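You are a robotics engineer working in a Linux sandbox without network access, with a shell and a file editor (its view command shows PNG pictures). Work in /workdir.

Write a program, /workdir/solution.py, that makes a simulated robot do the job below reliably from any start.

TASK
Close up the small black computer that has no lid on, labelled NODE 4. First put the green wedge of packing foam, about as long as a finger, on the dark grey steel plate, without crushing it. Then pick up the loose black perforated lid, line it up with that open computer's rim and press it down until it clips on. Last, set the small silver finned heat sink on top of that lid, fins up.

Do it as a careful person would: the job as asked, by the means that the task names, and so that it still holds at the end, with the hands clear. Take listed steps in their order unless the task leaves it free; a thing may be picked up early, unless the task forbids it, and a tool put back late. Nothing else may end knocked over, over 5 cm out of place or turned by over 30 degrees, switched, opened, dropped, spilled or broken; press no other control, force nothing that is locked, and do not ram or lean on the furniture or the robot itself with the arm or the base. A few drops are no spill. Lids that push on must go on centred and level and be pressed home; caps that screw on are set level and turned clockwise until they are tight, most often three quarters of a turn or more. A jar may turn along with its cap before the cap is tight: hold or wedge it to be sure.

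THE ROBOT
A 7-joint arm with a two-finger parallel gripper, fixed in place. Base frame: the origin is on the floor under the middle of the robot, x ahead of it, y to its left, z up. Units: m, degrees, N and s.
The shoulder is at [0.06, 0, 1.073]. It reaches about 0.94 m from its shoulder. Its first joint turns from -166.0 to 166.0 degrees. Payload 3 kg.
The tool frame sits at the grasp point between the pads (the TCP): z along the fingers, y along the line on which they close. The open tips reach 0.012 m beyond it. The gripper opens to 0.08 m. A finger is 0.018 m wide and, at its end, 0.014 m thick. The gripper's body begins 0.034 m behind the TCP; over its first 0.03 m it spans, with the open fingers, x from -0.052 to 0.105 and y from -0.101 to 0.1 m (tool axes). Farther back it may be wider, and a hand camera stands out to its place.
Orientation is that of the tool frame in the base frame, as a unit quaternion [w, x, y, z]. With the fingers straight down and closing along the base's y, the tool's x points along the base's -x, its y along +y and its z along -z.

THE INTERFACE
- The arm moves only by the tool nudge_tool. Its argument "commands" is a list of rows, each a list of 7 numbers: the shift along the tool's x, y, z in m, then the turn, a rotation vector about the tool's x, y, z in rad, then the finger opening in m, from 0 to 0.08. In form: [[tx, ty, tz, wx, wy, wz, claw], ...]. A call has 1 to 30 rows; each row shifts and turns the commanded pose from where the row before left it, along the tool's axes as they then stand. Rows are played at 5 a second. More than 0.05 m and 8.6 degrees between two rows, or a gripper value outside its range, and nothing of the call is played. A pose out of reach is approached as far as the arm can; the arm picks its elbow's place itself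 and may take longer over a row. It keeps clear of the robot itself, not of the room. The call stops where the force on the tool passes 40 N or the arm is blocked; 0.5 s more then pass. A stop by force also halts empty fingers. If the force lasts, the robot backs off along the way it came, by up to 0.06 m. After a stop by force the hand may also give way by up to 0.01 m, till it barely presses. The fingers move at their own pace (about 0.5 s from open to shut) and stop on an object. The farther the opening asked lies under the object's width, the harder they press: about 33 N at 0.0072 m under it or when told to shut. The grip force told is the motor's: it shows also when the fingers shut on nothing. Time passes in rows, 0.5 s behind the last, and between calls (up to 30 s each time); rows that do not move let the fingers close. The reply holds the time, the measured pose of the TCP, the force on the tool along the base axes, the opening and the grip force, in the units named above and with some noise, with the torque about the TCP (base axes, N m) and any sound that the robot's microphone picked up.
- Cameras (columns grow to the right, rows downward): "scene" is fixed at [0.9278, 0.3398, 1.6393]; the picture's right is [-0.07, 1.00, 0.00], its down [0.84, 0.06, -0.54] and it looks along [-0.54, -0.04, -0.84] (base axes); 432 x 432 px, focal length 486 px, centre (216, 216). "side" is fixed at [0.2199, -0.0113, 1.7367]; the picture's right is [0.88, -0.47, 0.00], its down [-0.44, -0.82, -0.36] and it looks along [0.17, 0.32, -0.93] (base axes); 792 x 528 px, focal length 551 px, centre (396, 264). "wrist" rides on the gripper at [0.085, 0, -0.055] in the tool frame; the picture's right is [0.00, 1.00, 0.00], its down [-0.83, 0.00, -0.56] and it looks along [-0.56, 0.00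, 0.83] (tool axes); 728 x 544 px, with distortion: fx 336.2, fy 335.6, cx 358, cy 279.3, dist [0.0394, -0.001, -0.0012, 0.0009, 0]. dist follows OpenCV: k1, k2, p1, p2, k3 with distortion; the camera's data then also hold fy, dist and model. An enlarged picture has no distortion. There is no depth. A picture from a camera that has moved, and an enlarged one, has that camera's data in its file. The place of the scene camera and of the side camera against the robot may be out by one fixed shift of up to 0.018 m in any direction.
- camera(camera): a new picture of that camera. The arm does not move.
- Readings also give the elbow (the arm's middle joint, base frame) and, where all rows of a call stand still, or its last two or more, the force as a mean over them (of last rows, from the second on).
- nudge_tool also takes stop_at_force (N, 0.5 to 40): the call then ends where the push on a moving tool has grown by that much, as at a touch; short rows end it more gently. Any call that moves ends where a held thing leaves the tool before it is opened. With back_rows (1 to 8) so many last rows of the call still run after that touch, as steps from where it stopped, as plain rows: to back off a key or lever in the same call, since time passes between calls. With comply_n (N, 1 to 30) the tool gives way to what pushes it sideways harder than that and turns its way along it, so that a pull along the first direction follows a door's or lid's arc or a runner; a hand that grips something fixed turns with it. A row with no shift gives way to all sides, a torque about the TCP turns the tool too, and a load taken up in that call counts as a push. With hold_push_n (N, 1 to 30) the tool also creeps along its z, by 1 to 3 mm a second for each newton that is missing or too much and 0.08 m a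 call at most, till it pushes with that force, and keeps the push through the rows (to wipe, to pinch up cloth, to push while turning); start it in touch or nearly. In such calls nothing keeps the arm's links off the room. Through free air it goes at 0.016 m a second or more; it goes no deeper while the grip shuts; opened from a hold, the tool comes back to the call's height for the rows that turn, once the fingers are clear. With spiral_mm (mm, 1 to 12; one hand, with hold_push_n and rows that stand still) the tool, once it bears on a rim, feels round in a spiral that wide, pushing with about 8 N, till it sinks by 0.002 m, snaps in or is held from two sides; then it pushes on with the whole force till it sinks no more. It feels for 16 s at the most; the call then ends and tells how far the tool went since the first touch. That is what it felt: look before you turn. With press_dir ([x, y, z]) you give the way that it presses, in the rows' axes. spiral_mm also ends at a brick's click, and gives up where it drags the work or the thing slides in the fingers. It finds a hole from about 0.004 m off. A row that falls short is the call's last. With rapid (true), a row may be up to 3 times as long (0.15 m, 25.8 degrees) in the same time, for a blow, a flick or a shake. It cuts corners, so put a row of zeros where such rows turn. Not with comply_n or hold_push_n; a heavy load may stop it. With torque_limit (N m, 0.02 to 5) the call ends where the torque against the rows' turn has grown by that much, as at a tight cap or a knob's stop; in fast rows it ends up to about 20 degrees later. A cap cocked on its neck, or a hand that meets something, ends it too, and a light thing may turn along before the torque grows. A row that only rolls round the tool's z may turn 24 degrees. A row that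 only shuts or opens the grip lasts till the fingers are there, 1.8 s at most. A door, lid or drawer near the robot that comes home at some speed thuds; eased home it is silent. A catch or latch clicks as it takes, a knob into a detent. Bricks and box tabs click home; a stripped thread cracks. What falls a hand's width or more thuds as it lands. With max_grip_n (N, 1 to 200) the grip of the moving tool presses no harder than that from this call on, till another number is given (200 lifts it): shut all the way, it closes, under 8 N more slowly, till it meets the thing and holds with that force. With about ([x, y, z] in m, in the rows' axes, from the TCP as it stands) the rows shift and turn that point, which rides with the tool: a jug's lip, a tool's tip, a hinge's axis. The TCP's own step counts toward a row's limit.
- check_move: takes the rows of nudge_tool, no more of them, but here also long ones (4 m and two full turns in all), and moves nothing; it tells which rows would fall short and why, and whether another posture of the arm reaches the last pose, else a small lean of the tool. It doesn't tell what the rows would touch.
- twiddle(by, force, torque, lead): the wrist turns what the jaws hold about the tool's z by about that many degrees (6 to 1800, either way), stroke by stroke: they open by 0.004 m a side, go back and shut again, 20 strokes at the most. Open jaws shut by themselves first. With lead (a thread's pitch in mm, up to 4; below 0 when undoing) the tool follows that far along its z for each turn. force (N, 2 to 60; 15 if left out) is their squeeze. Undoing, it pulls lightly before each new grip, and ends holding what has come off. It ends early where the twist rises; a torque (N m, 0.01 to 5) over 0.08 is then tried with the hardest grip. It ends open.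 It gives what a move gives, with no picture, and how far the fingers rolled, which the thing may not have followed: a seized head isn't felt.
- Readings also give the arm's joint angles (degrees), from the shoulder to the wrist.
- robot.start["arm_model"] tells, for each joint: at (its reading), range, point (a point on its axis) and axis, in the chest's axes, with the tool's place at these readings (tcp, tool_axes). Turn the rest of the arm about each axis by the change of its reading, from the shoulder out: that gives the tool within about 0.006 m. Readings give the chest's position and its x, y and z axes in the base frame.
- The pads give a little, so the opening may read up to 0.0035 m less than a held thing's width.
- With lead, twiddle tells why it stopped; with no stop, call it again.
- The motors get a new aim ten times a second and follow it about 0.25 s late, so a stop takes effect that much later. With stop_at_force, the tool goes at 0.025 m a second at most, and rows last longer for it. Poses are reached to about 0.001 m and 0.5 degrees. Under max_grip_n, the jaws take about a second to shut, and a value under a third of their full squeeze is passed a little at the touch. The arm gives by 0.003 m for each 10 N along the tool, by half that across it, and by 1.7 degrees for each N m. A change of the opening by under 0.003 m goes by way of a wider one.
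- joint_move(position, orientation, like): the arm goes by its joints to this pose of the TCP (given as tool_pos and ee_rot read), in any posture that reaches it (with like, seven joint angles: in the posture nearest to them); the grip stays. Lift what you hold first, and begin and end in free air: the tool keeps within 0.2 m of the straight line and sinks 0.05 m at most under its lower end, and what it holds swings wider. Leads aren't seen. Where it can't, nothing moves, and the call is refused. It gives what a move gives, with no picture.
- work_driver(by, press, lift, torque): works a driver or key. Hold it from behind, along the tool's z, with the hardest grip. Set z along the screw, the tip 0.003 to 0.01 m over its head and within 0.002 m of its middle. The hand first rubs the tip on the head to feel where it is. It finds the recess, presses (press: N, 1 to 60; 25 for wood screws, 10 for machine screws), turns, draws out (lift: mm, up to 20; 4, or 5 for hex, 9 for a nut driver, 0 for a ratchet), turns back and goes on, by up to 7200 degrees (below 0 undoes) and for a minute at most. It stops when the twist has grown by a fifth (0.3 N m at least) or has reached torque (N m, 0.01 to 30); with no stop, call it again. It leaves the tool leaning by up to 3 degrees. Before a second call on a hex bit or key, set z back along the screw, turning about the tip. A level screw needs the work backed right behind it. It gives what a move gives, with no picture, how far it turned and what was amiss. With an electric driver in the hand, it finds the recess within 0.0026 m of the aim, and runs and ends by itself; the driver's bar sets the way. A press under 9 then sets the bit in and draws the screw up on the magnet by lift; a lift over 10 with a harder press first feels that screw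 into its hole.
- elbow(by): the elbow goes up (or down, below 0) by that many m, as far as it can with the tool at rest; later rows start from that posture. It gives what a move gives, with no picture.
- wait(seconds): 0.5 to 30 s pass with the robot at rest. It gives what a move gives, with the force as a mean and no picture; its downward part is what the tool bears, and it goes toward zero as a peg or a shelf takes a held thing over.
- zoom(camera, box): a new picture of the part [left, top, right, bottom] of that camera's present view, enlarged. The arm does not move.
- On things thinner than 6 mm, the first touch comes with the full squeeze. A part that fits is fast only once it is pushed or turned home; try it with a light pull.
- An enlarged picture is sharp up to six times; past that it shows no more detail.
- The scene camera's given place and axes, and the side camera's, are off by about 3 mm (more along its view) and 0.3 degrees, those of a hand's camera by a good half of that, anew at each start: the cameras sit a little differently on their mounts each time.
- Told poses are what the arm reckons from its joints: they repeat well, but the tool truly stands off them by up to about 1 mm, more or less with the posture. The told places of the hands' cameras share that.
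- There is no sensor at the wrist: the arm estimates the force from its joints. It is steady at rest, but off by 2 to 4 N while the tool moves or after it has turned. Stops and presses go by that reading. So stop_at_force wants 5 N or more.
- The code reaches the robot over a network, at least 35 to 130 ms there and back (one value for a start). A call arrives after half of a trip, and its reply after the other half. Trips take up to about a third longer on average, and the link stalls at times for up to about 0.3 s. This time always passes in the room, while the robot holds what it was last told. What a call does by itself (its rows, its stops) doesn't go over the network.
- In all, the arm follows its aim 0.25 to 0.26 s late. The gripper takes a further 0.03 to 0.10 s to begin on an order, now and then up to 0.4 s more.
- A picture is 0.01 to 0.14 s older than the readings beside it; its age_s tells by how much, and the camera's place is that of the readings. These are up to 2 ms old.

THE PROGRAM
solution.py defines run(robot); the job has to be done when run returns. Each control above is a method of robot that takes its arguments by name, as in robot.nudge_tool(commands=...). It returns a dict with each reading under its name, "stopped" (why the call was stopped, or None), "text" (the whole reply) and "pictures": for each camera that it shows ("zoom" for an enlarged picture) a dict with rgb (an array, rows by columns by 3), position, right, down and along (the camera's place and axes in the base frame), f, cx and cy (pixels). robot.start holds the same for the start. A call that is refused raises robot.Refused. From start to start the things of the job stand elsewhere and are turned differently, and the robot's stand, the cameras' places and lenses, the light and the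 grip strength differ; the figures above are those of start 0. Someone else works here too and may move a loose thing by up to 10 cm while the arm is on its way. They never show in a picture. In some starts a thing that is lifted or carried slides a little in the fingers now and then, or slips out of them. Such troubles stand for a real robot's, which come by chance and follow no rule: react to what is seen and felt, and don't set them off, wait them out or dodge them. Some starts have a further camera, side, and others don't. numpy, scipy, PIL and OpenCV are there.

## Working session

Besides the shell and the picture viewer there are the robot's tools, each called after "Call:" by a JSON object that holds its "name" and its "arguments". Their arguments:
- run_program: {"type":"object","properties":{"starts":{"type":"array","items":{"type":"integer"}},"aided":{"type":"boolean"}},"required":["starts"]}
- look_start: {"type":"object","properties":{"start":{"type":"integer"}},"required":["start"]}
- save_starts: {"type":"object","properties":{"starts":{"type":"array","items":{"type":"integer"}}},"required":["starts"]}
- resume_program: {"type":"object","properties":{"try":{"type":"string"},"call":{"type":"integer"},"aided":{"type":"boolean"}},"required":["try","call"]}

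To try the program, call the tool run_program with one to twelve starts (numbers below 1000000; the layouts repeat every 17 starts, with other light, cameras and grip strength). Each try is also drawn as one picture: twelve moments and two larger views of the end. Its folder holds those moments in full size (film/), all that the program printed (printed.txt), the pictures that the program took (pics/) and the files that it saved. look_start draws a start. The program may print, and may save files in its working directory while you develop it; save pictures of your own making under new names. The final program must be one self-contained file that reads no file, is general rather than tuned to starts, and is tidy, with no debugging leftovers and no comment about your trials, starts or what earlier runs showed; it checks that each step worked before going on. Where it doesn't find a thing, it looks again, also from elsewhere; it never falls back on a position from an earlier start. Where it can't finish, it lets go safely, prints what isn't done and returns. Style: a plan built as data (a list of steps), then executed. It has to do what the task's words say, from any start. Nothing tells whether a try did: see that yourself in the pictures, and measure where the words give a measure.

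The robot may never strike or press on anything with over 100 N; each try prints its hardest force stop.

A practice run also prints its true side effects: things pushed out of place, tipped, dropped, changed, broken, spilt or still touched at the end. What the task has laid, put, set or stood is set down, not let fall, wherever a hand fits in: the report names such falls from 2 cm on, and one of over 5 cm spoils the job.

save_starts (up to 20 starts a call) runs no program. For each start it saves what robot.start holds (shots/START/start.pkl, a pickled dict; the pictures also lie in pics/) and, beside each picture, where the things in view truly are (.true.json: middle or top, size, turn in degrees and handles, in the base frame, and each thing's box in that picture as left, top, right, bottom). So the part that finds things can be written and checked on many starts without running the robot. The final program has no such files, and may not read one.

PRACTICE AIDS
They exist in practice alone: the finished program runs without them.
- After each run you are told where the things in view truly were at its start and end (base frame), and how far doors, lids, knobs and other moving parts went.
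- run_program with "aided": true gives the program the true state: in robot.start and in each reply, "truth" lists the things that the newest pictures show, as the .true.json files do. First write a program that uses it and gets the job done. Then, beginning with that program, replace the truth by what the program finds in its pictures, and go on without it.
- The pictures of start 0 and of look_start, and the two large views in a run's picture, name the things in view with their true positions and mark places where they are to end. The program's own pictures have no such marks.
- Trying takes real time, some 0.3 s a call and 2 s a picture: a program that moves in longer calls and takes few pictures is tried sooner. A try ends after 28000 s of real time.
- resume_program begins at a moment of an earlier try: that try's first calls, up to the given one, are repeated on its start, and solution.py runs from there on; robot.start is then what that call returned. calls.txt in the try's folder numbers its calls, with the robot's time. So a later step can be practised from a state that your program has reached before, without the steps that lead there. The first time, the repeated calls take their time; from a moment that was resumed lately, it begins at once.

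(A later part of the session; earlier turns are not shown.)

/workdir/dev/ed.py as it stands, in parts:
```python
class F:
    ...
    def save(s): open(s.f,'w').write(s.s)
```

Call:
{"name": "run_program", "arguments": {"starts": [103,106,107], "aided": true}}

```text
start 103: the program ran to its end; ended at 148 s after 105 calls; force stops 1, the hardest at 40 N; side effects: none; picture: runs/035_start103/film.png
truly, at the start (base frame, m): foam wedge middle [0.696, 0.34, 0.835], turned -91.0 degrees; steel plate middle [0.384, 0.023, 0.782], turned -176.0 degrees; studded computer middle [0.71, 0.333, 0.817], turned 87.0 degrees; heat sink middle [0.543, 0.328, 0.785], turned 106.0 degrees; black computer lid middle [0.43, 0.3, 0.782], turned -90.0 degrees; node 4 power button middle [0.689, 0.286, 0.82], slid to -0.0 (shut 0.0, open 0.001); torn card scrap middle [0.758, 0.096, 0.783], its own corners [[0.752, 0.134, 0.783], [0.721, 0.09, 0.791], [0.769, 0.061, 0.786], [0.798, 0.104, 0.784]], 100% lying open; router power plug middle [0.672, 0.41, 0.813], turned -92.0 degrees; adapter lead plug middle [0.751, 0.296, 0.813], turned 87.0 degrees
truly, at the end (base frame, m): foam wedge middle [0.39, 0.018, 0.794], turned 150.0 degrees; steel plate middle [0.384, 0.023, 0.782], turned -176.0 degrees; studded computer middle [0.711, 0.333, 0.817], turned 87.0 degrees; heat sink middle [0.711, 0.33, 0.838], turned 177.0 degrees; black computer lid middle [0.711, 0.333, 0.831], turned -93.0 degrees; node 4 power button middle [0.69, 0.286, 0.82], slid to -0.0 (shut 0.0, open 0.001); router power plug middle [0.672, 0.41, 0.813], turned -92.0 degrees; memory card middle [0.709, 0.291, 0.809], turned 177.0 degrees; mini router middle [0.711, 0.427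, 0.817], turned -92.0 degrees; adapter lead plug middle [0.752, 0.297, 0.813], turned 87.0 degrees
truly, parts that move: node 4 power button slides from 0 (shut) to 1 (open) mm: -0 at the start, -0 to -0 on the way, -0 at the end; node 3 power button slides from 0 (shut) to 1 (open) mm: -0 at the start, -0 to -0 on the way, -0 at the end; node 2 cooling fan turns from 0 (shut) to 360 (open) degrees: -0 at the start, -0 to -0 on the way, -0 at the end; router reset button slides from 0 (shut) to 1 (open) mm: -0 at the start, -0 to -0 on the way, -0 at the end
  SB 78 the fingers lost their hold on the heat sink
Done: the wedge is on the plate, the lid is clipped on and the heat sink stands on it.
clock 144.6 calls 103 bench 0.7784 lens [-0.6829 -1.0695  1.0156]

start 106: the program ran to its end; ended at 138 s after 90 calls; force stops 0; side effects: none; picture: runs/035_start106/film.png
truly, at the start (base frame, m): foam wedge middle [0.535, 0.591, 0.835], turned -46.0 degrees; steel plate middle [0.684, 0.171, 0.782], turned -30.0 degrees; studded computer middle [0.55, 0.596, 0.817], turned 132.0 degrees; heat sink middle [0.255, 0.701, 0.785], turned 111.0 degrees; black computer lid middle [0.375, 0.375, 0.782], turned -45.0 degrees; router power plug middle [0.468, 0.624, 0.813], turned -47.0 degrees; router reset button middle [0.51, 0.647, 0.819], slid to -0.0 (shut 0.0, open 0.001); adapter lead plug middle [0.604, 0.599, 0.813], turned 132.0 degrees; mini router middle [0.484, 0.663, 0.817], turned -47.0 degrees; adapter lead plug middle [0.567, 0.689, 0.813], turned -47.0 degrees; black computer lid middle [0.428, 0.732, 0.831], turned 133.0 degrees; torn card scrap middle [0.751, 0.462, 0.783], its own corners [[0.72, 0.485, 0.783], [0.729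, 0.432, 0.791], [0.784, 0.445, 0.786], [0.774, 0.496, 0.784]], 100% lying open; dark foam shaving middle [0.722, 0.539, 0.781], turned -45.0 degrees; studded computer middle [0.428, 0.732, 0.817], turned 133.0 degrees; adapter lead plug middle [0.482, 0.736, 0.813], turned 133.0 degrees; clear computer lid middle [0.614, 0.703, 0.828], turned -47.0 degrees
truly, at the end (base frame, m): foam wedge middle [0.682, 0.178, 0.794], turned -63.0 degrees; steel plate middle [0.684, 0.171, 0.782], turned -30.0 degrees; studded computer middle [0.549, 0.596, 0.817], turned 132.0 degrees; heat sink middle [0.549, 0.594, 0.838], turned -138.0 degrees; black computer lid middle [0.549, 0.596, 0.831], turned -48.0 degrees; router power plug middle [0.469, 0.624, 0.813], turned -47.0 degrees; mini router middle [0.484, 0.663, 0.817], turned -47.0 degrees
truly, parts that move: router reset button slides from 0 (shut) to 1 (open) mm: -0 at the start, -0 to -0 on the way, -0 at the end; node 3 power button slides from 0 (shut) to 1 (open) mm: -0 at the start, -0 to -0 on the way, -0 at the end; node 2 cooling fan turns from 0 (shut) to 360 (open) degrees: -0 at the start, -0 to -0 on the way, -0 at the end; node 4 power button slides from 0 (shut) to 1 (open) mm: -0 at the start, -0 to -0 on the way, -0 at the end
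  SB 4 the wrist camera does not make out the finger pads
Done: the wedge is on the plate, the lid is clipped on and the heat sink stands on it.
clock 134.9 calls 88 bench 0.7810 lens [-1.3789  0.8872 -4.6236]

start 107: the program ran to its end; ended at 209 s after 138 calls; force stops 0; side effects: none; picture: runs/035_start107/film.png
truly, at the start (base frame, m): foam wedge middle [0.796, 0.14, 0.835], turned -91.0 degrees; steel plate middle [0.528, -0.33, 0.782], turned 46.0 degrees; studded computer middle [0.81, 0.133, 0.817], turned 87.0 degrees; heat sink middle [0.436, 0.379, 0.785], turned -73.0 degrees; black computer lid middle [0.53, 0.1, 0.782], turned -90.0 degrees; thin foam sliver middle [0.67, 0.485, 0.781], turned -90.0 degrees
truly, at the end (base frame, m): foam wedge middle [0.536, -0.334, 0.794], turned -168.0 degrees; steel plate middle [0.528, -0.33, 0.782], turned 46.0 degrees; studded computer middle [0.81, 0.133, 0.817], turned 87.0 degrees; heat sink middle [0.811, 0.131, 0.838], turned 87.0 degrees; black computer lid middle [0.81, 0.133, 0.831], turned -93.0 degrees; router power plug middle [0.772, 0.209, 0.813], turned -92.0 degrees; mini router middle [0.811, 0.227, 0.817], turned -92.0 degrees
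truly, parts that move: node 4 power button slides from 0 (shut) to 1 (open) mm: -0 at the start, -0 to -0 on the way, -0 at the end; node 3 power button slides from 0 (shut) to 1 (open) mm: -0 at the start, -0 to -0 on the way, -0 at the end; node 2 cooling fan turns from 0 (shut) to 360 (open) degrees: -0 at the start, -0 to -0 on the way, -0 at the end; router reset button slides from 0 (shut) to 1 (open) mm: -0 at the start, -0 to -0 on the way, -0 at the end
  SB 25 the fingers lost their hold on the foam wedge
  SB 91 the fingers lost their hold on the heat sink
  SB 111 the fingers lost their hold on the heat sink
Done: the wedge is on the plate, the lid is clipped on and the heat sink stands on it.
clock 206.4 calls 136 bench 0.7805 lens [0.3423 1.4959 1.897 ]
```

```bash
cd /workdir && dev/lg 035_start103 1 140
```

```text
start W=[0.696,0.34,0.835,-91.0,13.0] C=[0.71,0.333,0.817,87.0,0.0] L=[0.43,0.3,0.782,-90.0,0.0] H=[0.543,0.328,0.785,106.0,0.0] P=[0.384,0.023,0.782,-176.0,0.0]
== measure_bench
 #1 1.8 6 [0.4692,0.1872,1.0281] F [-1.3,-2.9,0.3] w 0.0799 0.1 
 #3 3.7 6 [0.3915,0.3046,1.0277] F [0.6,-2.5,-0.1] w 0.0799 0.1 
surface_height -> [0.7784,0.8455]
== measure_case
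 #5 'scene'}
 #6 8.9 13 [0.7125,0.3336,0.9277] F [-1.1,-3.6,0.2] w 0.0799 0.0 
search open computer -> [0.5815,([0.7097 0.3337 0.8156] yaw -92.2 tilt 0.0)]
 #8 10.2 2 [0.7096,0.3342,0.9259] F [-1.2,-3.8,1.8] w 0.0799 0.0 
 #10 11.5 3 [0.7095,0.3346,0.8904] F [-1.3,-3.2,-1.0] w 0.0799 0.0 
search open computer -> [0.6043,([0.7095 0.3335 0.8155] yaw 87.9 tilt 0.0)]
refine -> [0.6422,([0.7101 0.3333 0.8162] yaw 87.3 tilt 0.0)]
== spot_plate
 #12 'scene'}
== pick_wedge
 #13 13.8 2 [0.7099,0.3337,0.9167] F [-0.9,-3.0,1.2] w 0.0799 0.1 
measure_wedge -> ([0.6931 0.3324 0.8361] yaw 121.7 tilt 13.8)
 #15 16.4 6 [0.6926,0.3324,0.8817] F [-0.9,-3.8,0.3] w 0.0799 0.1 
measure_wedge -> ([0.6942 0.3333 0.8374] yaw 121.8 tilt 3.2)
 #17 18.1 2 [0.6936,0.3339,0.8819] F [-0.1,-2.7,0.5] w 0.0799 0.0 
 #18 19.3 2 [0.6936,0.3339,0.882] F [0.0,-2.5,0.1] w 0.0421 0.0 
 #19 21.8 10 S6 [0.6944,0.3329,0.8555] F [0.3,-0.6,2.8] w 0.0421 0.1 
 #20 25.0 13 S6 [0.6941,0.3327,0.8437] F [-1.4,1.1,-1.9] w 0.0421 0.1 
 #21 27.5 1 {'max_grip_n': 3} [0.6939,0.333,0.844] F [-0.6,0.9,-1.2] w 0.0212 1.2 W=[0.697,0.34,0.836,-92.0,10.0]
 #22 28.7 3 [0.6939,0.333,0.844] F [-1.0,0.1,-1.8] w 0.0212 0.6 
 #23 30.5 4 [0.6938,0.3331,0.867] F [-1.0,0.4,-3.0] w 0.0194 2.1 W=[0.697,0.34,0.859,-92.0,10.0]
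== lay_wedge
 #24 32.7 8 [0.5201,0.3417,0.8293] F [-0.2,0.4,-3.0] w 0.0194 1.9 W=[0.523,0.349,0.82,-92.0,9.0]
 #25 36.9 18 [0.3883,0.0166,0.8483] F [-1.1,2.5,-2.6] w 0.0194 1.8 W=[0.394,0.011,0.839,150.0,10.0]
search steel plate -> [0.7203,([0.3839 0.0238 0.7809] yaw 3.2 tilt 0.0)]
 #27 38.3 3 [0.384,0.0242,0.8115] F [-1.2,1.7,-2.4] w 0.0194 1.6 W=[0.39,0.018,0.802,150.0,10.0]
 #28 41.3 16 S6 [0.3844,0.0242,0.8024] F [-0.3,-0.4,-0.7] w 0.0202 4.0 TOUCH W=[0.39,0.018,0.794,150.0,0.0]
 #29 42.5 2 [0.3844,0.0242,0.8024] F [-1.1,-1.3,-0.4] w 0.0418 0.1 
 #30 44.1 5 [0.3835,0.0241,0.8674] F [0.2,-0.7,-0.1] w 0.0418 0.0 
== check_wedge
 #31 45.2 2 [0.3835,0.0242,0.8674] F [0.8,-0.4,-0.1] w 0.0799 0.0 
measure_wedge -> ([0.3864 0.0243 0.793 ] yaw 3.6 tilt 2.0)
search steel plate -> [0.8955,([0.3833 0.0239 0.7809] yaw 3.5 tilt 0.0)]
== pick_lid
 #33 'scene'}
 #34 51.0 14 [0.4328,0.3003,0.8776] F [-0.3,-1.4,-1.0] w 0.0799 0.1 
search lid -> [0.9464,([0.4299 0.3004 0.7802] yaw -90.2 tilt 1.9)]
refine -> [1.0000,([0.4297 0.2994 0.7831] yaw -90.2 tilt 0.9)]
measure_lid -> ([0.4297 0.2994 0.7831] yaw -90.2 tilt 0.9)
 #36 52.9 4 [0.4291,0.3,0.8149] F [-0.7,-2.4,0.2] w 0.0799 0.1 
search lid -> [0.9337,([0.429 0.2997 0.7801] yaw 89.2 tilt 1.9)]
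refine -> [1.0000,([0.4296 0.2997 0.7815] yaw 89.9 tilt 0.1)]
measure_lid -> ([0.4296 0.2997 0.7815] yaw 89.9 tilt 0.1)
 #38 54.5 2 [0.429,0.2999,0.815] F [-0.3,-2.5,-0.5] w 0.0799 0.1 
 #39 56.5 7 S6 [0.4302,0.3002,0.7985] F [0.7,1.9,2.2] w 0.0799 0.1 
 #40 59.4 14 S6 [0.4305,0.3003,0.792] F [0.2,-1.3,0.0] w 0.0799 0.0 TOUCH 
 #41 60.3 1 {'max_grip_n': 200} [0.4298,0.3001,0.7919] F [-0.9,-0.1,-2.3] w 0.0659 33.1 ); the commanded pose is now the measured one 
 #42 61.7 3 [0.4295,0.3001,0.7917] F [-0.5,-1.1,-2.8] w 0.0659 32.8 
 #43 63.3 5 [0.4292,0.3003,0.8228] F [-1.1,-0.4,-2.9] w 0.0659 33.2 L=[0.43,0.3,0.813,-90.0,0.0]
refine -> [0.9737,([0.4292 0.2996 0.8122] yaw 89.9 tilt 0.3)]
== press_lid_on
 #45 65.0 5 [0.5207,0.3426,0.8241] F [-0.6,-0.3,-2.0] w 0.0659 32.8 L=[0.521,0.342,0.814,-93.0,0.0]
 #46 67.4 8 [0.7099,0.3337,0.8638] F [-1.2,0.0,-0.7] w 0.0659 32.7 L=[0.71,0.333,0.854,-93.0,0.0]
 #47 'wrist'} L=[0.711,0.332,0.854,-93.0,0.0]
refine -> [0.9180,([0.7106 0.3327 0.8536] yaw 87.3 tilt 0.2)]
refine -> [0.8710,([0.7101 0.3331 0.8162] yaw 87.3 tilt 0.0)]
 #49 68.7 2 [0.7101,0.3334,0.846] F [1.3,-0.7,-0.5] w 0.0659 32.1 L=[0.711,0.332,0.837,-93.0,0.0]
 #50 71.4 13 S6 [0.7103,0.3338,0.8414] F [-2.7,-0.2,-0.4] w 0.0659 33.3 TOUCH L=[0.711,0.333,0.832,-93.0,0.0]
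 #51 73.1 6 {'hold_push_n': 24} [0.711,0.3344,0.8399] F [-9.1,-4.0,22.6] w 0.0659 32.6 snap C=[0.711,0.333,0.816,87.0,0.0] L=[0.711,0.333,0.83,-93.0,0.0]
 #52 74.9 6 {'hold_push_n': 2} [0.711,0.3343,0.8401] F [-0.9,-0.6,1.5] w 0.0659 32.7 C=[0.712,0.333,0.817,87.0,0.0] L=[0.712,0.333,0.831,-93.0,0.0]
 #53 75.9 2 [0.7105,0.334,0.8401] F [-0.4,0.5,2.3] w 0.0659 33.1 C=[0.711,0.333,0.817,87.0,0.0] L=[0.711,0.333,0.831,-93.0,0.0]
 #54 77.0 2 [0.7099,0.3338,0.8381] F [-1.3,0.1,-0.9] w 0.0799 0.0 
 #55 78.4 4 [0.7097,0.3333,0.8883] F [-2.1,-0.5,-1.6] w 0.0799 0.0 
== check_lid
 #56 79.4 2 [0.7102,0.3337,0.8917] F [-1.6,-0.7,-1.2] w 0.0799 0.0 
search closed computer -> [0.6624,([0.7107 0.3332 0.8174] yaw 87.6 tilt 0.0)]
refine -> [0.8241,([0.7107 0.3332 0.8176] yaw 87.4 tilt 0.0)]
search open computer -> [0.0000,([0.7107 0.3332 0.8162] yaw 87.4 tilt 0.0)]
== pick_sink
 #58 'scene'}
 #59 zoom {'camera': 'scene','box': [0,114,110,224]}
spot_sink -> [0.2403,([ 0.3004 -0.145 0.7839] yaw 93.0 tilt 0.0)]
 #60 zoom {'camera': 'scene','box': [53,155,181,283]}
spot_sink -> [0.3035,([0.3694 0.0183 0.7839] yaw 3.0 tilt 0.0)]
 #61 zoom {'camera': 'scene','box': [142,48,242,148]}
spot_sink -> [0.2041,([0.0647 0.2205 0.7839] yaw 0.0 tilt 0.0)]
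 #62 zoom {'camera': 'scene','box': [114,171,249,305]}
spot_sink -> [0.3115,([0.4371 0.1768 0.7839] yaw 90.0 tilt 0.0)]
 #63 zoom {'camera': 'scene','box': [80,268,243,431]}
spot_sink -> [0.3581,([0.7091 0.0203 0.7839] yaw 93.0 tilt 0.0)]
 #64 zoom {'camera': 'scene','box': [143,92,256,205]}
spot_sink -> [0.2746,([0.2741 0.1829 0.7839] yaw 90.0 tilt 0.0)]
 #65 zoom {'camera': 'scene','box': [0,190,132,322]}
spot_sink -> [0.3639,([ 0.4731 -0.1365 0.7839] yaw 90.0 tilt 0.0)]
 #66 zoom {'camera': 'scene','box': [201,240,349,389]}
spot_sink -> [0.7742,([0.546 0.3279 0.7839] yaw 15.0 tilt 0.0)]
 #67 87.7 12 [0.5457,0.3289,0.8949] F [0.2,1.9,-2.4] w 0.0799 0.1 
spot_sink -> [0.7965,([0.5445 0.3281 0.7839] yaw 15.0 tilt 0.0)]
spot_sink -> [0.3407,([0.53 0.3245 0.8099] yaw 13.0 tilt 0.0)]
spot_sink -> [0.3175,([0.5018 0.368 0.8357] yaw 91.0 tilt 0.0)]
measure_sink -> ([0.5445 0.3281 0.7839] yaw 15.0 tilt 0.0)
 #69 90.8 4 [0.5448,0.3282,0.8234] F [-1.2,0.9,-1.1] w 0.0799 0.0 
spot_sink -> [0.7557,([0.5452 0.3285 0.7839] yaw 15.0 tilt 0.0)]
spot_sink -> [0.2942,([0.5003 0.3682 0.8099] yaw 92.0 tilt 0.0)]
spot_sink -> [0.2754,([0.507 0.3221 0.8357] yaw 87.0 tilt 0.0)]
measure_sink -> ([0.5452 0.3285 0.7839] yaw 15.0 tilt 0.0)
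 #71 93.6 2 [0.5453,0.3284,0.8237] F [-1.6,1.9,-1.7] w 0.0799 0.0 
 #72 94.7 2 [0.5452,0.3284,0.8237] F [-1.2,1.9,-1.7] w 0.0479 0.1 
 #73 96.9 8 S6 [0.5452,0.3283,0.8049] F [-0.1,-2.4,0.7] w 0.0479 0.0 
 #74 100.3 14 S6 [0.5457,0.3282,0.7937] F [-0.3,1.0,-0.9] w 0.0479 0.0 
 #75 101.3 1 {'max_grip_n': 200} [0.5456,0.3284,0.7936] F [-0.4,0.6,-0.1] w 0.027 33.1 H=[0.543,0.327,0.786,105.0,0.0]
 #76 102.5 3 [0.5456,0.3284,0.7936] F [-0.7,0.5,0.4] w 0.027 32.9 
 #77 104.2 6 [0.5455,0.3286,0.8433] F [-0.2,-0.1,-0.8] w 0.027 33.4 H=[0.543,0.328,0.836,105.0,0.0]
== set_sink_down
 #78 107.3 12 [0.5201,0.3419,0.8263] F [1.5,0.9,0.7] w 0.0 22.7 LEFT H=[0.53,0.335,0.785,149.0,0.0]
!! Setback('the fingers lost their hold on the heat sink')
== recover
 #79 108.0 1 [0.5202,0.3419,0.8263] F [1.0,0.6,0.9] w 0.0 22.4 
 #80 108.8 1 [0.5202,0.3419,0.8264] F [0.7,0.8,1.0] w 0.0 22.6 
 #81 109.7 1 [0.5202,0.3419,0.8264] F [0.8,0.7,0.7] w 0.0 22.5 
 #82 111.0 2 [0.5202,0.3419,0.8264] F [1.1,0.1,0.8] w 0.0151 0.1 
 #83 111.9 2 [0.5202,0.3419,0.8264] F [1.6,0.3,1.1] w 0.0151 0.1 
== pick_sink
 #84 113.3 4 [0.5456,0.3286,0.8948] F [-1.9,0.2,-1.6] w 0.0799 0.0 
spot_sink -> [0.6321,([0.5288 0.3361 0.7839] yaw 60.0 tilt 0.0)]
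spot_sink -> [0.2805,([0.5204 0.371 0.8099] yaw 91.0 tilt 0.0)]
spot_sink -> [0.2861,([0.5272 0.3379 0.8357] yaw 91.0 tilt 0.0)]
measure_sink -> ([0.5288 0.3361 0.7839] yaw 60.0 tilt 0.0)
 #86 116.5 5 [0.5277,0.3363,0.824] F [-0.8,0.8,-0.9] w 0.0799 0.0 
spot_sink -> [0.7264,([0.5327 0.3367 0.7839] yaw 59.0 tilt 0.0)]
measure_sink -> ([0.5327 0.3367 0.7839] yaw 59.0 tilt 0.0)
 #88 118.2 2 [0.5324,0.3375,0.8246] F [-0.3,0.4,-1.0] w 0.0799 0.0 
 #89 119.4 2 [0.5329,0.3376,0.8235] F [-0.7,0.5,-0.8] w 0.0479 0.0 
 #90 121.5 8 S6 [0.5331,0.3375,0.8052] F [2.5,-0.8,0.8] w 0.0479 0.1 
 #91 124.9 14 S6 [0.532,0.3356,0.7937] F [-1.7,-0.4,-0.3] w 0.0479 0.0 
 #92 125.9 1 {'max_grip_n': 200} [0.532,0.3356,0.7937] F [-1.7,-0.1,-0.2] w 0.0274 33.5 H=[0.532,0.334,0.786,149.0,0.0]
 #93 127.1 3 [0.532,0.3356,0.7937] F [-1.9,-0.1,-0.4] w 0.0274 33.0 
 #94 128.6 5 [0.5322,0.3358,0.8326] F [-0.7,-1.3,-1.6] w 0.0274 32.6 H=[0.532,0.334,0.825,149.0,0.0]
== set_sink_down
 #95 130.4 6 [0.5207,0.3419,0.8265] F [-1.0,-0.7,-1.3] w 0.0274 33.0 H=[0.521,0.34,0.819,177.0,0.0]
 #96 132.6 8 [0.7099,0.3331,0.8662] F [-2.7,-0.3,-1.8] w 0.0274 32.5 H=[0.711,0.331,0.859,178.0,0.0]
 #97 'wrist'} H=[0.71,0.331,0.859,178.0,0.0]
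search closed computer -> [0.5310,([0.7101 0.3332 0.8174] yaw 87.4 tilt 0.0)]
refine -> [0.9552,([0.7107 0.3333 0.8176] yaw 87.3 tilt 0.0)]
```

```bash
cd /workdir && cat src/a_see.py
```

```text
"""Close up the open computer: foam wedge onto the steel plate, lid clipped on, heat sink on top.

The fixed cameras tell roughly where things are, the wrist camera measures each thing just before
the hand goes to it, and touch and sound confirm the rest. PLAN, at the end, lists the steps.
Units are metres, degrees and newtons; places are in the base frame unless a name says otherwise.
"""
from collections import namedtuple

import cv2
import numpy as np
from scipy.optimize import least_squares
from scipy.spatial.transform import Rotation, Slerp

UP = np.array([0.0, 0.0, 1.0])


# ---------------------------------------------------------------------------------- geometry

def turn(vector):
    """Rotation matrix (or a stack of them) for a rotation vector in degrees."""
    return Rotation.from_rotvec(np.radians(vector)).as_matrix()


def unit(vector):
    return vector / (np.linalg.norm(vector, axis=-1, keepdims=True) + 1e-12)


def ramp(value, low, high):
    """0 at low, 1 at high, linear in between."""
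    return np.clip((value - low) / (high - low), 0.0, 1.0)


def apart(a, b):
    """Horizontal distance."""
    return np.linalg.norm((a - b)[..., :2], axis=-1)


def heading(vector):
    return np.degrees(np.arctan2(vector[1], vector[0]))


def at_height(point, z):
    return np.array([point[0], point[1], z])


def best(entries):
    """Of tuples that begin with a score, the one with the highest."""
    return max(entries, key=lambda entry: entry[0])


class Pose(namedtuple("Pose", "p R")):
    """The middle p and the axes (the columns of R) of a thing or of the tool."""

    def place(self, local):
        return self.p + np.asarray(local) @ self.R.T

    def carry(self, local_pose):
        return Pose(self.place(local_pose.p), self.R @ local_pose.R)

    def inverse(self):
        return Pose(-self.p @ self.R, self.R.T)

    @property
    def yaw(self):
        return heading(self.R[:, 0])

    @property
    def tilt(self):
        return np.degrees(np.arccos(min(1.0, abs(self.R[2, 2]))))


class Prism:
    """A convex upright prism with rounded corners: points along its edges, each with the normals
    of the two faces that meet there, and points inside it."""

    def __init__(self, corners, height, radius=0.0):
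        corners = np.c_[corners, np.zeros(len(corners))]
        sides = np.roll(corners, -1, axis=0) - corners
        lengths, normals = np.linalg.norm(sides, axis=1), np.cross(unit(sides), UP)
        edges = []
        for i, (corner, length, normal) in enumerate(zip(corners, lengths, normals)):
            gap = (radius + 0.001) / length
            for cap in (UP, -UP):
                edges += [(corner + s * sides[i] + cap * height / 2, normal, cap, 0.0)
                          for s in np.linspace(gap, 1 - gap, 3 * round(32 * length / lengths.sum()))]
            axis = corner - radius * (normal + normals[i - 1])
            edges += [(axis + s * height * UP, normal, normals[i - 1], radius)
                      for s in np.linspace(-0.4, 0.4, 3 * round(20 * height / lengths.sum()))]
        self.edges = [np.array(column) for column in zip(*edges)]
        ring = np.linspace(corners, corners + sides, 3, endpoint=False).reshape(-1, 3)
        self.core = np.r_[0.65 * ring, 0.3 * corners]
        self.vertices = np.r_[corners + UP * height / 2, corners - UP * height / 2]
        self.width, self.length = sorted(np.ptp(corners[:, :2], axis=0))
        self.height = height

    @classmethod
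    def box(cls, length, width, height, radius=0.0):
        signs = np.array([(1, 1), (-1, 1), (-1, -1), (1, -1)])
        return cls(signs * (length / 2, width / 2), height, radius)

    def covers(self, local, margin=0.0):
        """Whether points in the prism's frame are over or under the box round it."""
        return (np.abs(local[..., :2]) < self.vertices[:, :2].max(0) + margin).all(-1)

    def outline(self, eyes, every=1):
        """For eyes (n, 3) in the prism's frame: edge points, the direction that leads out of the
        silhouette at each, and whether each lies on the silhouette."""
        points, one, other, radii = (column[every // 2::every] for column in self.edges)
        to_one, to_other = (eyes @ face.T - (points * face).sum(1) for face in (one, other))
        outward = unit(np.abs(to_other)[..., None] * one + np.abs(to_one)[..., None] * other)
        return points + radii[:, None] * outward, outward, (to_one > 0) != (to_other > 0)


# ---------------------------------------------------------------------------------- pictures

class View:
    """A picture with its camera. Colours are NaN where the picture shows nothing of use."""

    def __init__(self, picture, shift=0.0):
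        self.eye = np.array(picture["position"], float) + shift
        self.axes = np.array([picture[key] for key in ("right", "down", "along")], float)
        self.focal = np.array([picture["f"], picture.get("fy", picture["f"])], float)
        self.centre = np.array([picture["cx"], picture["cy"]], float) - 0.5
        self.dist = picture.get("dist")
        self.rgb = cv2.GaussianBlur(np.asarray(picture["rgb"], np.float32), (0, 0), 0.7)

    @property
    def pose(self):
        return Pose(self.eye, Rotation.from_matrix(self.axes.T).as_matrix())

    def aim(self, z, through=None):
        """Where the camera's axis, or its line of sight through a point, is at the height z."""
        sight = self.axes[2] if through is None else through - self.eye
        return self.eye + sight * (z - self.eye[2]) / sight[..., 2:]

    def balance(self, cast):
        """Take that much greenness (one number, or one for each pixel) out of the picture."""
        self.rgb[..., 1] = (self.rgb[..., 1] + 8) * np.exp(-cast) - 8
        return self

    def pixels(self, points):
        x, y, depth = np.moveaxis((points - self.eye) @ self.axes.T, -1, 0)
        depth = np.maximum(depth, 0.3 * np.hypot(x, y) + 1e-6)
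        x, y = x / depth, y / depth
        if self.dist is not None:
            k1, k2, p1, p2, k3 = map(float, self.dist)
            r2 = x * x + y * y
            gain = 1 + r2 * (k1 + r2 * (k2 + r2 * k3)) + 2 * (p1 * y + p2 * x)
            x, y = x * gain + p2 * r2, y * gain + p1 * r2
        return np.stack([x, y], -1) * self.focal + self.centre

    def read(self, pixels):
        return cv2.remap(self.rgb, pixels.astype(np.float32), None, cv2.INTER_LINEAR,
                         borderMode=cv2.BORDER_CONSTANT, borderValue=(np.nan,) * 3)

    def colours(self, points):
        """Logarithmic colours at a 2-D array of places."""
        return np.log(self.read(self.pixels(points)) + 8)

    def silhouette(self, points):
        mask = np.zeros(self.rgb.shape[:2], np.uint8)
        cv2.fillConvexPoly(mask, cv2.convexHull(np.round(self.pixels(points)).astype(np.int32)), 1)
        return mask > 0

    def hide(self, points):
        self.rgb[self.silhouette(points)] = np.nan

    def grain(self, point):
        """The size of a pixel at that place."""
        return np.linalg.norm(point - self.eye) / self.focal[0]

    def edges(self, points, outward, reach):
        """The strongest dark-to-bright edge within reach (pixels) of each point: where it is,
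        its normal in the picture, and whether it is distinct."""
        pixels = self.pixels(points)
        ahead = self.pixels(points + 0.001 * outward) - pixels
        along = self.pixels(points + 0.001 * np.cross(outward, unit(points - self.eye))) - pixels
        normals = unit(along[:, ::-1] * (1, -1))
        normals *= np.sign((normals * ahead).sum(-1, keepdims=True))
        steps = np.arange(-reach - 1, reach + 1.25, 0.5)
        profile = self.read(pixels[:, None] + steps[:, None] * normals[:, None]) @ LUMINANCE
        dark, bright = np.maximum(profile[:, :-4], 0), np.maximum(profile[:, 4:], 0)
        contrast = np.nan_to_num((bright - dark) / (bright + dark + 20))
        rise = np.nan_to_num(bright ** GAMMA - dark ** GAMMA)
        steps = steps[2:-2]
        offset = steps[contrast.argmax(1)]
        for _ in range(2):
            weight = np.maximum(rise, 0) ** 2 * ramp(np.abs(steps - offset[:, None]), 2.5, 2.0)
            offset = (weight * steps).sum(1) / (weight.sum(1) + 1e-9)
        distinct = (contrast.max(1) > 0.08) & np.isfinite(profile).all(1)
        return pixels + offset[:, None] * normals, normals, distinct


def grid(centre, radius, step):
    """A level square of places around centre."""
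    ticks = np.arange(-radius, radius + step / 2, step)
    x, y = np.meshgrid(ticks, ticks)
    return centre + np.stack([x, y, np.zeros_like(x)], -1)


def local_mean(values, width):
    """Mean over a window so many cells wide, leaving out NaN."""
    known = np.isfinite(values).astype(np.float32)
    total, share = (cv2.GaussianBlur(a, (0, 0), width / 3.5) for a in (np.nan_to_num(values), known))
    return np.where(known > 0, total / (share + 1e-6), np.nan)


def peaks(places, values, spacing, count):
    """The places of the highest values, at least spacing apart."""
    values, found = np.nan_to_num(values, nan=-np.inf), []
    while len(found) < count and np.isfinite(values.max()):
        found.append(places[np.unravel_index(values.argmax(), values.shape)])
        values[apart(places, found[-1]) < spacing] = -np.inf
    return found


LUMINANCE = np.float32([0.5, 0.4, 0.1])
GAMMA = 2.2                        # turns pixel values into light, in which blur is even
MAT_GREEN = 0.07                   # the mat's greenness in a view without a colour cast


def darkness(colours):
    return -colours @ LUMINANCE


def greenness(colours):
    return colours @ np.float32([-0.65, 1.0, -0.35])


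def greyness(colours):
    """High for grey, low for the warm brown of the bench."""
    return colours[..., 1] - colours[..., 0]


def coolness(colours):
    """High for bare metal, low for the bench."""
    return colours[..., 2] - colours[..., 0]


# ---------------------------------------------------------------------------------- the things

def dark_edge(inside, outside):
    darker = darkness(inside) - darkness(outside)
    return np.tanh(np.maximum(darker - 0.1, 0) / 0.5) * ramp(darkness(inside), -4.7, -4.1)


def steel_edge(inside, outside):
    darker = darkness(inside) - darkness(outside)
    return (ramp(greyness(inside) - greyness(outside), 0.015, 0.08) * ramp(darker, -0.45, -0.2)
            * ramp(greenness(inside), 0.06, 0.03))


def steel_colour(colours):
    bench = np.nanmedian(colours, axis=(0, 1))
    return steel_edge(colours, bench) * ramp(darkness(colours) - darkness(bench), 1.3, 1.0)


def foam_colour(colours):
    """Greener than the bench and the plate, less so than a circuit board."""
    green = greenness(colours)
    return ramp(green, 0.028, 0.052) * ramp(green, 0.25, 0.2) * ramp(colours[..., 1], 3.4, 3.8)


def foam_edge(inside, outside):
    return foam_colour(inside) * (1 - foam_colour(outside))


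def silver_edge(inside, outside):
    """Bare metal mirrors the room, so any change of colour may be its edge."""
    step = inside - outside
    return ramp(np.abs(coolness(step)) + np.abs(greenness(step)) + np.abs(darkness(step)) / 8, 0.05, 0.25)


def plain_core(core, rim):
    return ramp(np.abs(darkness(core) - darkness(rim)), 0.7, 0.35)


def open_core(core, rim):
    """An open computer shows some green board or green foam, where a closed one is black."""
    return ramp(masked_mean(ramp(greenness(core), 0.0, 0.04), True), 0.1, 0.4)[:, None]


def silver_core(core, rim):
    return ramp(coolness(core) - coolness(rim), -0.25, -0.1)


def foam_core(core, rim):
    return foam_colour(core)


# cue: the colour measure in which it stands out; edge, core: how well colours suit it (0 to 1);
# blur: how many pixels its outline is smeared; enough: the likeness from which it counts as seen.
Thing = namedtuple("Thing", "name shape cue edge core blur enough")

PLATE = Thing("steel plate", Prism.box(0.110, 0.250, 0.005),
              steel_colour, steel_edge, plain_core, 3.5, 0.6)
LID = Thing("lid", Prism.box(0.094, 0.067, 0.00255, 0.0032),
            darkness, dark_edge, plain_core, 1.5, 0.6)
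CASE = Thing("open computer", Prism.box(0.094, 0.067, 0.0235, 0.0032),
             darkness, dark_edge, open_core, 1.5, 0.4)
CLOSED = Thing("closed computer", Prism.box(0.094, 0.067, 0.02605, 0.0032),
               darkness, dark_edge, plain_core, 1.5, 0.3)
WEDGE = Thing("foam wedge",
              Prism([(-0.0223, -0.0118), (0.008, -0.0123), (0.040, -0.0108), (0.0275, -0.0008),
                     (0.0122, 0.0112), (-0.023, 0.0122)], 0.018, 0.001),
              foam_colour, foam_edge, foam_core, 2.0, 0.55)
SINK = Thing("heat sink", Prism.box(0.028, 0.028, 0.011),
             coolness, silver_edge, silver_core, 2.0, 0.57)
FIN_PITCH = 0.0038


def masked_mean(values, mask):
    mask = mask & np.isfinite(values)
    return np.where(mask, values, 0).sum(1) / np.maximum(mask.sum(1), 1)


def likeness(view, thing, middles, axes, band):
    """How well the view bears out each pose of the thing, from 0 to 1. Colours are compared a
    band inside and outside of the silhouette; what is out of sight counts as doubtful."""
    def colours(local):
        return view.colours(middles[:, None] + local @ axes.transpose(0, 2, 1))

    eyes = np.einsum("ni,nij->nj", view.eye - middles, axes)
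    points, outward, on_outline = thing.shape.outline(eyes, every=3)
    band = max(band, thing.blur * view.grain(middles[0]))
    inside, outside = colours(points - band * outward), colours(points + band * outward)
    edge = masked_mean(np.nan_to_num(thing.edge(inside, outside), nan=0.4), on_outline)
    rim = masked_mean(inside, on_outline[..., None])[:, None]
    return edge * masked_mean(thing.core(colours(thing.shape.core), rim), True)


def search(views, thing, seeds, shift, rise, yaw=180.0, tilt=0.0, count=300):
    """The best (likeness, pose) near the seed poses, by a random search that narrows. The other
    arguments tell how far off the seeds may be; height changes along the line of sight."""
    random = np.random.default_rng(0)
    seed_middles, seed_axes = np.array([s.p for s in seeds]), np.array([s.R for s in seeds])
    sight = views[-1].eye - seed_middles
    doubt = np.array([shift, shift, rise, tilt, tilt, yaw])
    per_length = np.array([sight[0, 2], 120.0, 120.0, 80.0]) / thing.shape.length
    origins = np.arange(4 * count) % len(seeds)
    offsets = random.normal(size=(len(origins), 6)) * doubt
    offsets[:len(seeds)] = 0
    for spread in np.geomspace(0.7 * shift, 0.5 * views[-1].grain(seed_middles[0]), 10):
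        middles = (seed_middles[origins] + offsets[:, :3] * (1, 1, 0)
                   + offsets[:, 2:3] * (sight / sight[:, 2:])[origins])
        axes = turn(offsets[:, 3:] * (1, 1, 0)) @ turn(offsets[:, 3:] * UP) @ seed_axes[origins]
        band = np.clip(spread, 0.0012, thing.shape.width / 5)
        scores = np.mean([likeness(view, thing, middles, axes, band) for view in views], axis=0)
        order = np.argsort(0.004 * ((offsets / (doubt + 1e-9))[:, :5] ** 2).sum(1) - scores)
        kept = np.resize(order[:count // 12], count)
        noise = random.normal(size=(count, 6)) * np.minimum(doubt, spread * np.r_[1, 1, per_length])
        noise[:count // 12] = 0
        origins, offsets = origins[kept], offsets[kept] + 0.6 * noise
    return scores[order[0]], Pose(middles[order[0]], axes[order[0]])


def spot(view, thing, z, allowed, rise, count=10):
    """Candidates (likeness, pose) for a thing that lies about level, at about the height z and
    in an allowed place, the best first."""
    shape = thing.shape
    step = shape.width / 8
    places = grid(z * UP, 1.0, step)
    colours = view.colours(places)
    colours[~allowed(places)] = np.nan
    if np.isnan(colours).all():
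        return []
    cue = thing.cue(colours)
    stands_out = local_mean(cue, shape.width / step) - local_mean(cue, 1.6 * shape.length / step)
    found = [search([view], thing, [Pose(place, np.eye(3))], shape.length / 7, rise, count=150)
             for place in peaks(places, stands_out, shape.length * 0.7, count)]
    return sorted((entry for entry in found if allowed(entry[1].p)), key=lambda entry: -entry[0])


def fit_edges(views, model, doubt, reaches):
    """Least-squares fit of a model to dark-to-bright edges. model(view, offsets) gives points and
    their directions to the bright side; doubt is how large each offset is likely to be. Returns
    the offsets and the share of the visible points that have an edge on them."""
    offsets, doubt = np.zeros(len(doubt)), np.array(doubt, float)

    def misses(trial):
        return np.concatenate([
            ((view.pixels(model(view, trial)[0][used]) - pixels[used]) * normals[used]).sum(1)
            for view, pixels, normals, used in found])

    for reach in reaches:
        found, visible = [], 0
        for view in views:
            points, outward, wanted = model(view, offsets)
            pixels, normals, distinct = view.edges(points, outward, reach)
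            found.append((view, pixels, normals, wanted & distinct))
            visible += (wanted & np.isfinite(view.colours(points[None])[0, :, 0])).sum()
        offsets = least_squares(lambda trial: np.r_[soften(misses(trial), reach / 6), trial / doubt],
                                offsets, x_scale=doubt, max_nfev=20).x
    return offsets, (np.abs(misses(offsets)) < 1.8).sum() / max(visible, 12)


def soften(misses, scale):
    """Residuals whose squares give the Cauchy loss, so that stray edges count little."""
    return np.sign(misses) * scale * np.sqrt(np.log1p((misses / scale) ** 2))


def refine(views, shape, pose, doubt, reaches=(8, 4, 3)):
    """(share, pose) of a black thing fitted to its outline. doubt tells how far it may be shifted
    along and turned about its own axes."""
    def moved(offsets):
        return pose.carry(Pose(offsets[:3], turn(offsets[3:])))

    def model(view, offsets):
        trial = moved(offsets)
        points, outward, on_outline = shape.outline(trial.inverse().place(view.eye)[None])
        return trial.place(points[0]), outward[0] @ trial.R.T, on_outline[0]

    offsets, share = fit_edges(views, model, doubt, reaches)
    return share, moved(offsets)


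def cover_overhang(views, blacks, squared):
    """The level pose of the lid, as near to squared as may be, that covers the most of what the
    views show as dark as their blacks, and the least of the rest."""
    places = grid(squared.p, 0.12, 0.001)
    votes = np.mean([np.nan_to_num(2 * ramp(darkness(view.colours(places)) - black, -0.55, -0.25) - 1)
                     for view, black in zip(views, blacks)], axis=0)
    toll = 12000 * apart(places, squared.p) + 1e6 * (apart(places, squared.p) > 0.04)
    found = []
    for yaw in range(-30, 31, 2):
        axes = turn(yaw * UP) @ squared.R
        footprint = LID.shape.covers(grid(np.zeros(3), 0.06, 0.001) @ axes)
        gain = cv2.filter2D(np.float32(votes), -1, np.float32(footprint)) - toll - 5 * abs(yaw)
        found.append((gain.max(), Pose(peaks(places, gain, 0, 1)[0], axes)))
    return best(found)[1]


def find_fins(view, centre, radius):
    """(likeness, pose) of the square of even stripes that upright fins make, for a heat sink whose
    middle is as high as centre."""
    step = FIN_PITCH / 4.2
    window = (round(SINK.shape.width / step) | 1,) * 2
    lift = 0.35 * SINK.shape.height * UP
    places = grid(centre + lift, radius + SINK.shape.width, step)
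    shade = darkness(view.colours(places))
    detail = np.clip(np.nan_to_num(shade - local_mean(shade, 7)), -0.12, 0.12)
    energy = cv2.blur(detail * detail, window) + 0.045 ** 2
    within = apart(places, centre) <= radius
    ticks = 2j * np.pi * np.arange(len(places)) * step / FIN_PITCH

    def strongest(angle):
        across = turn(angle * UP)[:, 1]
        wave = detail * np.outer(*np.exp(across[[1, 0], None] * ticks).astype(np.complex64))
        power = cv2.blur(wave.real, window) ** 2 + cv2.blur(wave.imag, window) ** 2
        evenness = np.sqrt(2 * power / energy)
        cell = np.unravel_index((cv2.blur(evenness, (7, 7)) * within).argmax(), evenness.shape)
        return evenness[cell], angle, cell

    _, angle, _ = max(map(strongest, range(0, 180, 5)))
    evenness, angle, cell = max(map(strongest, range(angle - 3, angle + 4)))
    return evenness, Pose(places[cell] - lift, turn(angle * UP))


def spot_sink(view, centre, radius):
    """(likeness, pose) of the heat sink around centre, judged by its stripes and its outline."""
    squares = spot(view, SINK, centre[2], lambda places: apart(places, centre) < radius, 0.0, 3)
    found = []
    for _, seed in [find_fins(view, centre, radius)] + squares[:2]:
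        evenness, fins = find_fins(view, seed.p, 0.005)
        outline, square = search([view], SINK, [fins], 0.003, 0.0, yaw=0.0, count=60)
        found.append((0.7 * evenness + 0.3 * outline, Pose((fins.p + 2 * square.p) / 3, fins.R)))
    return best(found)


def surface_height(views, centre, heights):
    """The height at which two views agree best about the pattern around centre, and how well."""
    def agreement(z):
        places = grid(at_height(centre, z), 0.15, 0.0015)
        shades = [darkness(view.colours(places)) for view in views]
        a, b = (np.clip(np.nan_to_num(shade - local_mean(shade, 12)), -0.1, 0.1) for shade in shades)
        return (a * b).sum() / np.sqrt((a * a).sum() * (b * b).sum() + 1e-9)

    z = max(heights, key=agreement)
    z = max(z + np.linspace(-0.006, 0.006, 25), key=agreement)
    return z, agreement(z)


def green_cast(view, case):
    """How much too green the view shows the mat round the open computer."""
    places = grid(case.p - UP * CASE.shape.height / 2, 0.09, 0.003)
    green = local_mean(greenness(view.colours(places)), 3)[np.abs(apart(places, case.p) - 0.072) < 0.012]
    return np.nanpercentile(green, 75) - MAT_GREEN if np.isfinite(green).any() else 0.0


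class Mat:
    """The raised green mat that the computers stand on, as far as one view shows it."""

    def __init__(self, view, case, true_middle):
        """case is the open computer as that view shows it; its true middle corrects the view."""
        places = grid(case.p - UP * CASE.shape.height / 2, 0.7, 0.004)
        colours = view.colours(places)
        green = local_mean(greenness(colours), 3)
        beside = np.abs(apart(places, case.p) - 0.07) < 0.012
        threshold = 0.65 * (MAT_GREEN + green_cast(view, case)) + 0.35 * np.nanpercentile(green, 30)
        mask = cv2.morphologyEx(np.uint8(green > threshold), cv2.MORPH_OPEN, np.ones((3, 3)))
        _, labels = cv2.connectedComponents(cv2.dilate(mask | beside, np.ones((7, 7))))
        ours = (labels == labels[beside][0]) & (mask > 0)
        points = np.r_[places[ours], case.place(CASE.shape.vertices)]
        points += true_middle - view.aim(true_middle[2], case.p)
        self.outline = cv2.convexHull(np.float32(points[:, :2]))[:, 0]

    def gap(self, points):
        """How far the points are outside of the mat; below 0 over it."""
        sides = unit(np.roll(self.outline, -1, axis=0) - self.outline)
        normals = sides[:, ::-1] * (1, -1)
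        return (points[..., :2] @ normals.T - (self.outline * normals).sum(1)).max(-1)
```

```bash
cd /workdir && sed -n 36,100p runs/034_start103/calls.txt | cut -c1-200; ls runs/034_start103/pics | head -80 | tr '\n' ' '; cat dev/res.py; cat dev/rp.py
```

```text
36 53.8 s nudge_tool
37 53.9 s camera
38 55.5 s nudge_tool
39 57.4 s nudge_tool
40 60.0 s nudge_tool
41 61.5 s nudge_tool
42 62.7 s nudge_tool
43 64.3 s nudge_tool
44 64.3 s camera
45 66.0 s nudge_tool
46 68.2 s nudge_tool
47 68.3 s camera
48 68.5 s camera
49 69.5 s nudge_tool
50 70.5 s nudge_tool
51 71.5 s nudge_tool
52 74.1 s nudge_tool
53 75.8 s nudge_tool
54 77.6 s nudge_tool
55 78.4 s nudge_tool
56 79.2 s nudge_tool
57 80.0 s nudge_tool
58 81.3 s nudge_tool
59 82.3 s nudge_tool
60 82.4 s camera
61 82.5 s camera
62 83.6 s nudge_tool
63 86.1 s nudge_tool
64 87.9 s nudge_tool
65 89.7 s nudge_tool
66 90.4 s nudge_tool
67 91.2 s nudge_tool
68 92.0 s nudge_tool
69 93.4 s nudge_tool
70 94.4 s nudge_tool
71 94.4 s camera
72 94.6 s camera
73 95.6 s nudge_tool
74 98.7 s nudge_tool
75 100.5 s nudge_tool
76 102.2 s nudge_tool
77 103.0 s nudge_tool
78 103.8 s nudge_tool
79 104.6 s nudge_tool
80 105.9 s nudge_tool
81 106.9 s nudge_tool
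82 107.0 s camera
83 107.1 s camera
84 108.1 s nudge_tool
85 111.2 s nudge_tool
86 112.9 s nudge_tool
87 114.7 s nudge_tool
88 115.5 s nudge_tool
89 116.2 s nudge_tool
90 117.0 s nudge_tool
91 118.4 s nudge_tool
92 119.4 s nudge_tool
93 119.4 s camera
94 119.6 s camera
95 120.6 s nudge_tool
96 121.6 s nudge_tool
97 122.5 s nudge_tool
98 125.2 s nudge_tool
99 126.9 s nudge_tool
100 128.7 s nudge_tool
000_scene.json 000_scene.png 000_side.json 000_side.png 000_wrist.json 000_wrist.png 002_wrist.json 002_wrist.png 004_wrist.json 004_wrist.png 005_scene.json 005_scene.png 007_wrist.json 007_wrist.png 010_wrist.json 010_wrist.png 012_wrist.json 012_wrist.png 013_scene.json 013_scene.png 015_wrist.json 015_wrist.png 017_wrist.json 017_wrist.png 030_wrist.json 030_wrist.png 038_wrist.json 038_wrist.png 039_scene.json 039_scene.png 041_wrist.json 041_wrist.png 044_wrist.json 044_wrist.png 052_wrist.json 052_wrist.png 056_wrist.json 056_wrist.png 057_wrist.json 057_wrist.png 071_wrist.json 071_wrist.png 072_wrist.json 072_wrist.png 084_wrist.json 084_wrist.png 085_wrist.json 085_wrist.png 097_wrist.json 097_wrist.png 098_wrist.json 098_wrist.png 110_wrist.json 110_wrist.png 111_wrist.json 111_wrist.png 124_wrist.json 124_wrist.png 125_scene.json 125_scene.png 126_zoom.json 126_zoom.png 127_zoom.json 127_zoom.png 128_zoom.json 128_zoom.png 129_zoom.json 129_zoom.png 130_zoom.json 130_zoom.png 131_zoom.json 131_zoom.png 132_zoom.json 132_zoom.png 133_zoom.json 133_zoom.png 136_wrist.json 136_wrist.png 138_wrist.json 138_wrist.png """python3 dev/res.py RUN call first_step [extra.py...] : build solution.py for resume_program"""
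import sys,json,pickle,subprocess,glob,numpy as np
run,call,step=sys.argv[1],int(sys.argv[2]),int(sys.argv[3]); d='/workdir/runs/'+run
J=pickle.load(open(d+'/job.pkl','rb')); P=[p for p in json.load(open(d+'/pics.json')) if p['n']<=call][-1]
side=bool(glob.glob(d+'/pics/*side.png'))
open('/tmp/res.py','w').write(f'''
def dev_setup(r):
    r.start["arm_model"]={{"point":[[0.06,0,0]]}}
    r.start["pictures"]={{c: r.r.camera(camera=c)["pictures"][c] for c in {['scene','wrist']+['side']*side}}}
_i0=Job.__init__
def _i1(s,r):
    _i0(s,r); s.bench={J['bench']}; s.case=Pose(np.array({J['case'][0].tolist()}),np.array({J['case'][1].tolist()})); s.middle=np.array({J['middle'].tolist()})
    s.mat=Mat.__new__(Mat); s.mat.outline=np.array({J['mat'].tolist()}); s.arm.lens_shift=np.array({P['lens']}); s.arm.cast={P['cast']}
    _P={P['S'].get('P')}
    if _P: s.last_seen[PLATE.name]=Pose(np.array(_P[:3]),turn(_P[3]*UP))
    s.arm.opening=min(s.arm.width,0.08)
    if 'dev_job' in globals(): dev_job(s)
Job.__init__=_i1
_S.update({{k:np.array(v) for k,v in {P['S']}.items()}})
PLAN=PLAN[{step}:]
''')
subprocess.run(['/workdir/build.sh','/tmp/res.py']+sys.argv[4:])
import sys,time,pickle,json,glob,os,types; sys.path[:0]=['/workdir/dev']
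exec(compile(open('/workdir/src/a_see.py').read()+open('/workdir/src/b_act.py').read(),'sol','exec'))
from util import load
from PIL import Image
np.set_printoptions(precision=2,suppress=True,linewidth=200)
def replay(d,want=lambda p:True):
    d=glob.glob('/workdir/runs/'+d)[0]; P=json.load(open(d+'/pics.json'))
    F=[f for f in sorted(glob.glob(d+'/pics/*.png')) if not os.path.basename(f).startswith('000')]
    F=F[len(F)-len(P)-1:]
    for p,f in zip(P,F):
        p['file']=f; p['tool']=tool=Pose(np.array(p['p']),np.array(p['R'])); p['S']={k:np.array(x) for k,x in p['S'].items()}; p['cam']=f.split('_')[-1][:-4]; p['run']=os.path.basename(d)
        if not want(p): continue
        v=View(load(f),tool.R@p['lens'] if p['cam']=='wrist' else 0).balance(p.get('cast',0) if p['cam']=='wrist' else 0)
        if p['cam']=='wrist':
            for s in (1,-1): v.hide(tool.place([[x*hx,s*(p['w']/2+y),z] for x in (1,-1) for hx,ys,z in ((0.0105,(-0.001,0.015),0.0135),(0.012,(-0.001,0.03),-0.036)) for y in ys]))
        yield p,v
def job_of(d):
    J=pickle.load(open(glob.glob('/workdir/runs/'+d)[0]+'/job.pkl','rb')); j=Job.__new__(Job); j.bench=J['bench']; j.case=Pose(*J['case']); j.middle=J['middle']
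    j.mat=Mat.__new__(Mat); j.mat.outline=J['mat']; j.arm=Arm.__new__(Arm); j.arm.shoulder=np.array([.06,0,1.073]); j.arm.holding=None; j.last_seen={}; return j
def draw(v,p,items,c=None,size=(480,360),gamma=0.8):
    im=(255*(load(p['file'])['rgb']/255.)**gamma).astype(np.uint8)
    for th,q in items:
        if q is None: continue
        V=q.place(th.shape.vertices); n=len(V)//2
        for W,col in ((V[n:],(0,128,255)),(V[:n],(255,0,0))): cv2.polylines(im,[np.round(v.pixels(W)*8).astype(np.int32)],True,col,1,cv2.LINE_AA,3)
    if c is None: im=cv2.resize(im,size,interpolation=cv2.INTER_AREA)
    else: im=cv2.getRectSubPix(im,size,tuple(v.pixels(c)))
    cv2.putText(im,'%s #%d'%(p['run'],p['n']),(3,12),0,0.45,(0,255,255)); return im
def sheet(tiles,n,f='a'):
    tiles=tiles+[tiles[0]*0]*(-len(tiles)%n); Image.fromarray(np.vstack([np.hstack(tiles[i:i+n]) for i in range(0,len(tiles),n)])).save('/workdir/pics/%s.png'%f)
```

```bash
cd /workdir && cat > dev/probe.py <<'E'
import numpy as np
from scipy.spatial.transform import Rotation
def run(robot):
    s=robot.start; r=robot.camera(camera='wrist')
    w,x,y,z=r['ee_rot']; R=Rotation.from_quat([x,y,z,w]).as_matrix()
    print(s['tool_pos'],s['wrist_force'],s['ft_torque'],s['width'],s.get('stopped'),'z',R[:,2].round(4),'x',R[:,0].round(4))
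    for t in r['truth']:
        if t['name'] in('black computer lid','studded computer','foam wedge') and np.hypot(*(np.array(t['centre'][:2])-r['tool_pos'][:2]))<0.1: print(t['name'],t['centre'],t['yaw'],t['tilt'])
    robot.nudge_tool(commands=[[0,0,-0.03,0,0,0,0.08]]*6+[[0,0,0,0,0.14,0,0.08]]*10); robot.camera(camera='wrist')
E
cp dev/probe.py solution.py
python3 - <<'E'
from PIL import Image
import numpy as np
d='/workdir/runs/034_start103/pics/'
ims=[np.array(Image.open(d+f'{n:03d}_wrist.png').convert('RGB')) for n in (52,56,71,110)]
ims=[(255*(i/255.)**0.7).astype(np.uint8) for i in ims]
Image.fromarray(np.vstack([np.hstack(ims[:2]),np.hstack(ims[2:])])).save('/workdir/pics/a.png')
E
```

```text
(no output)
```

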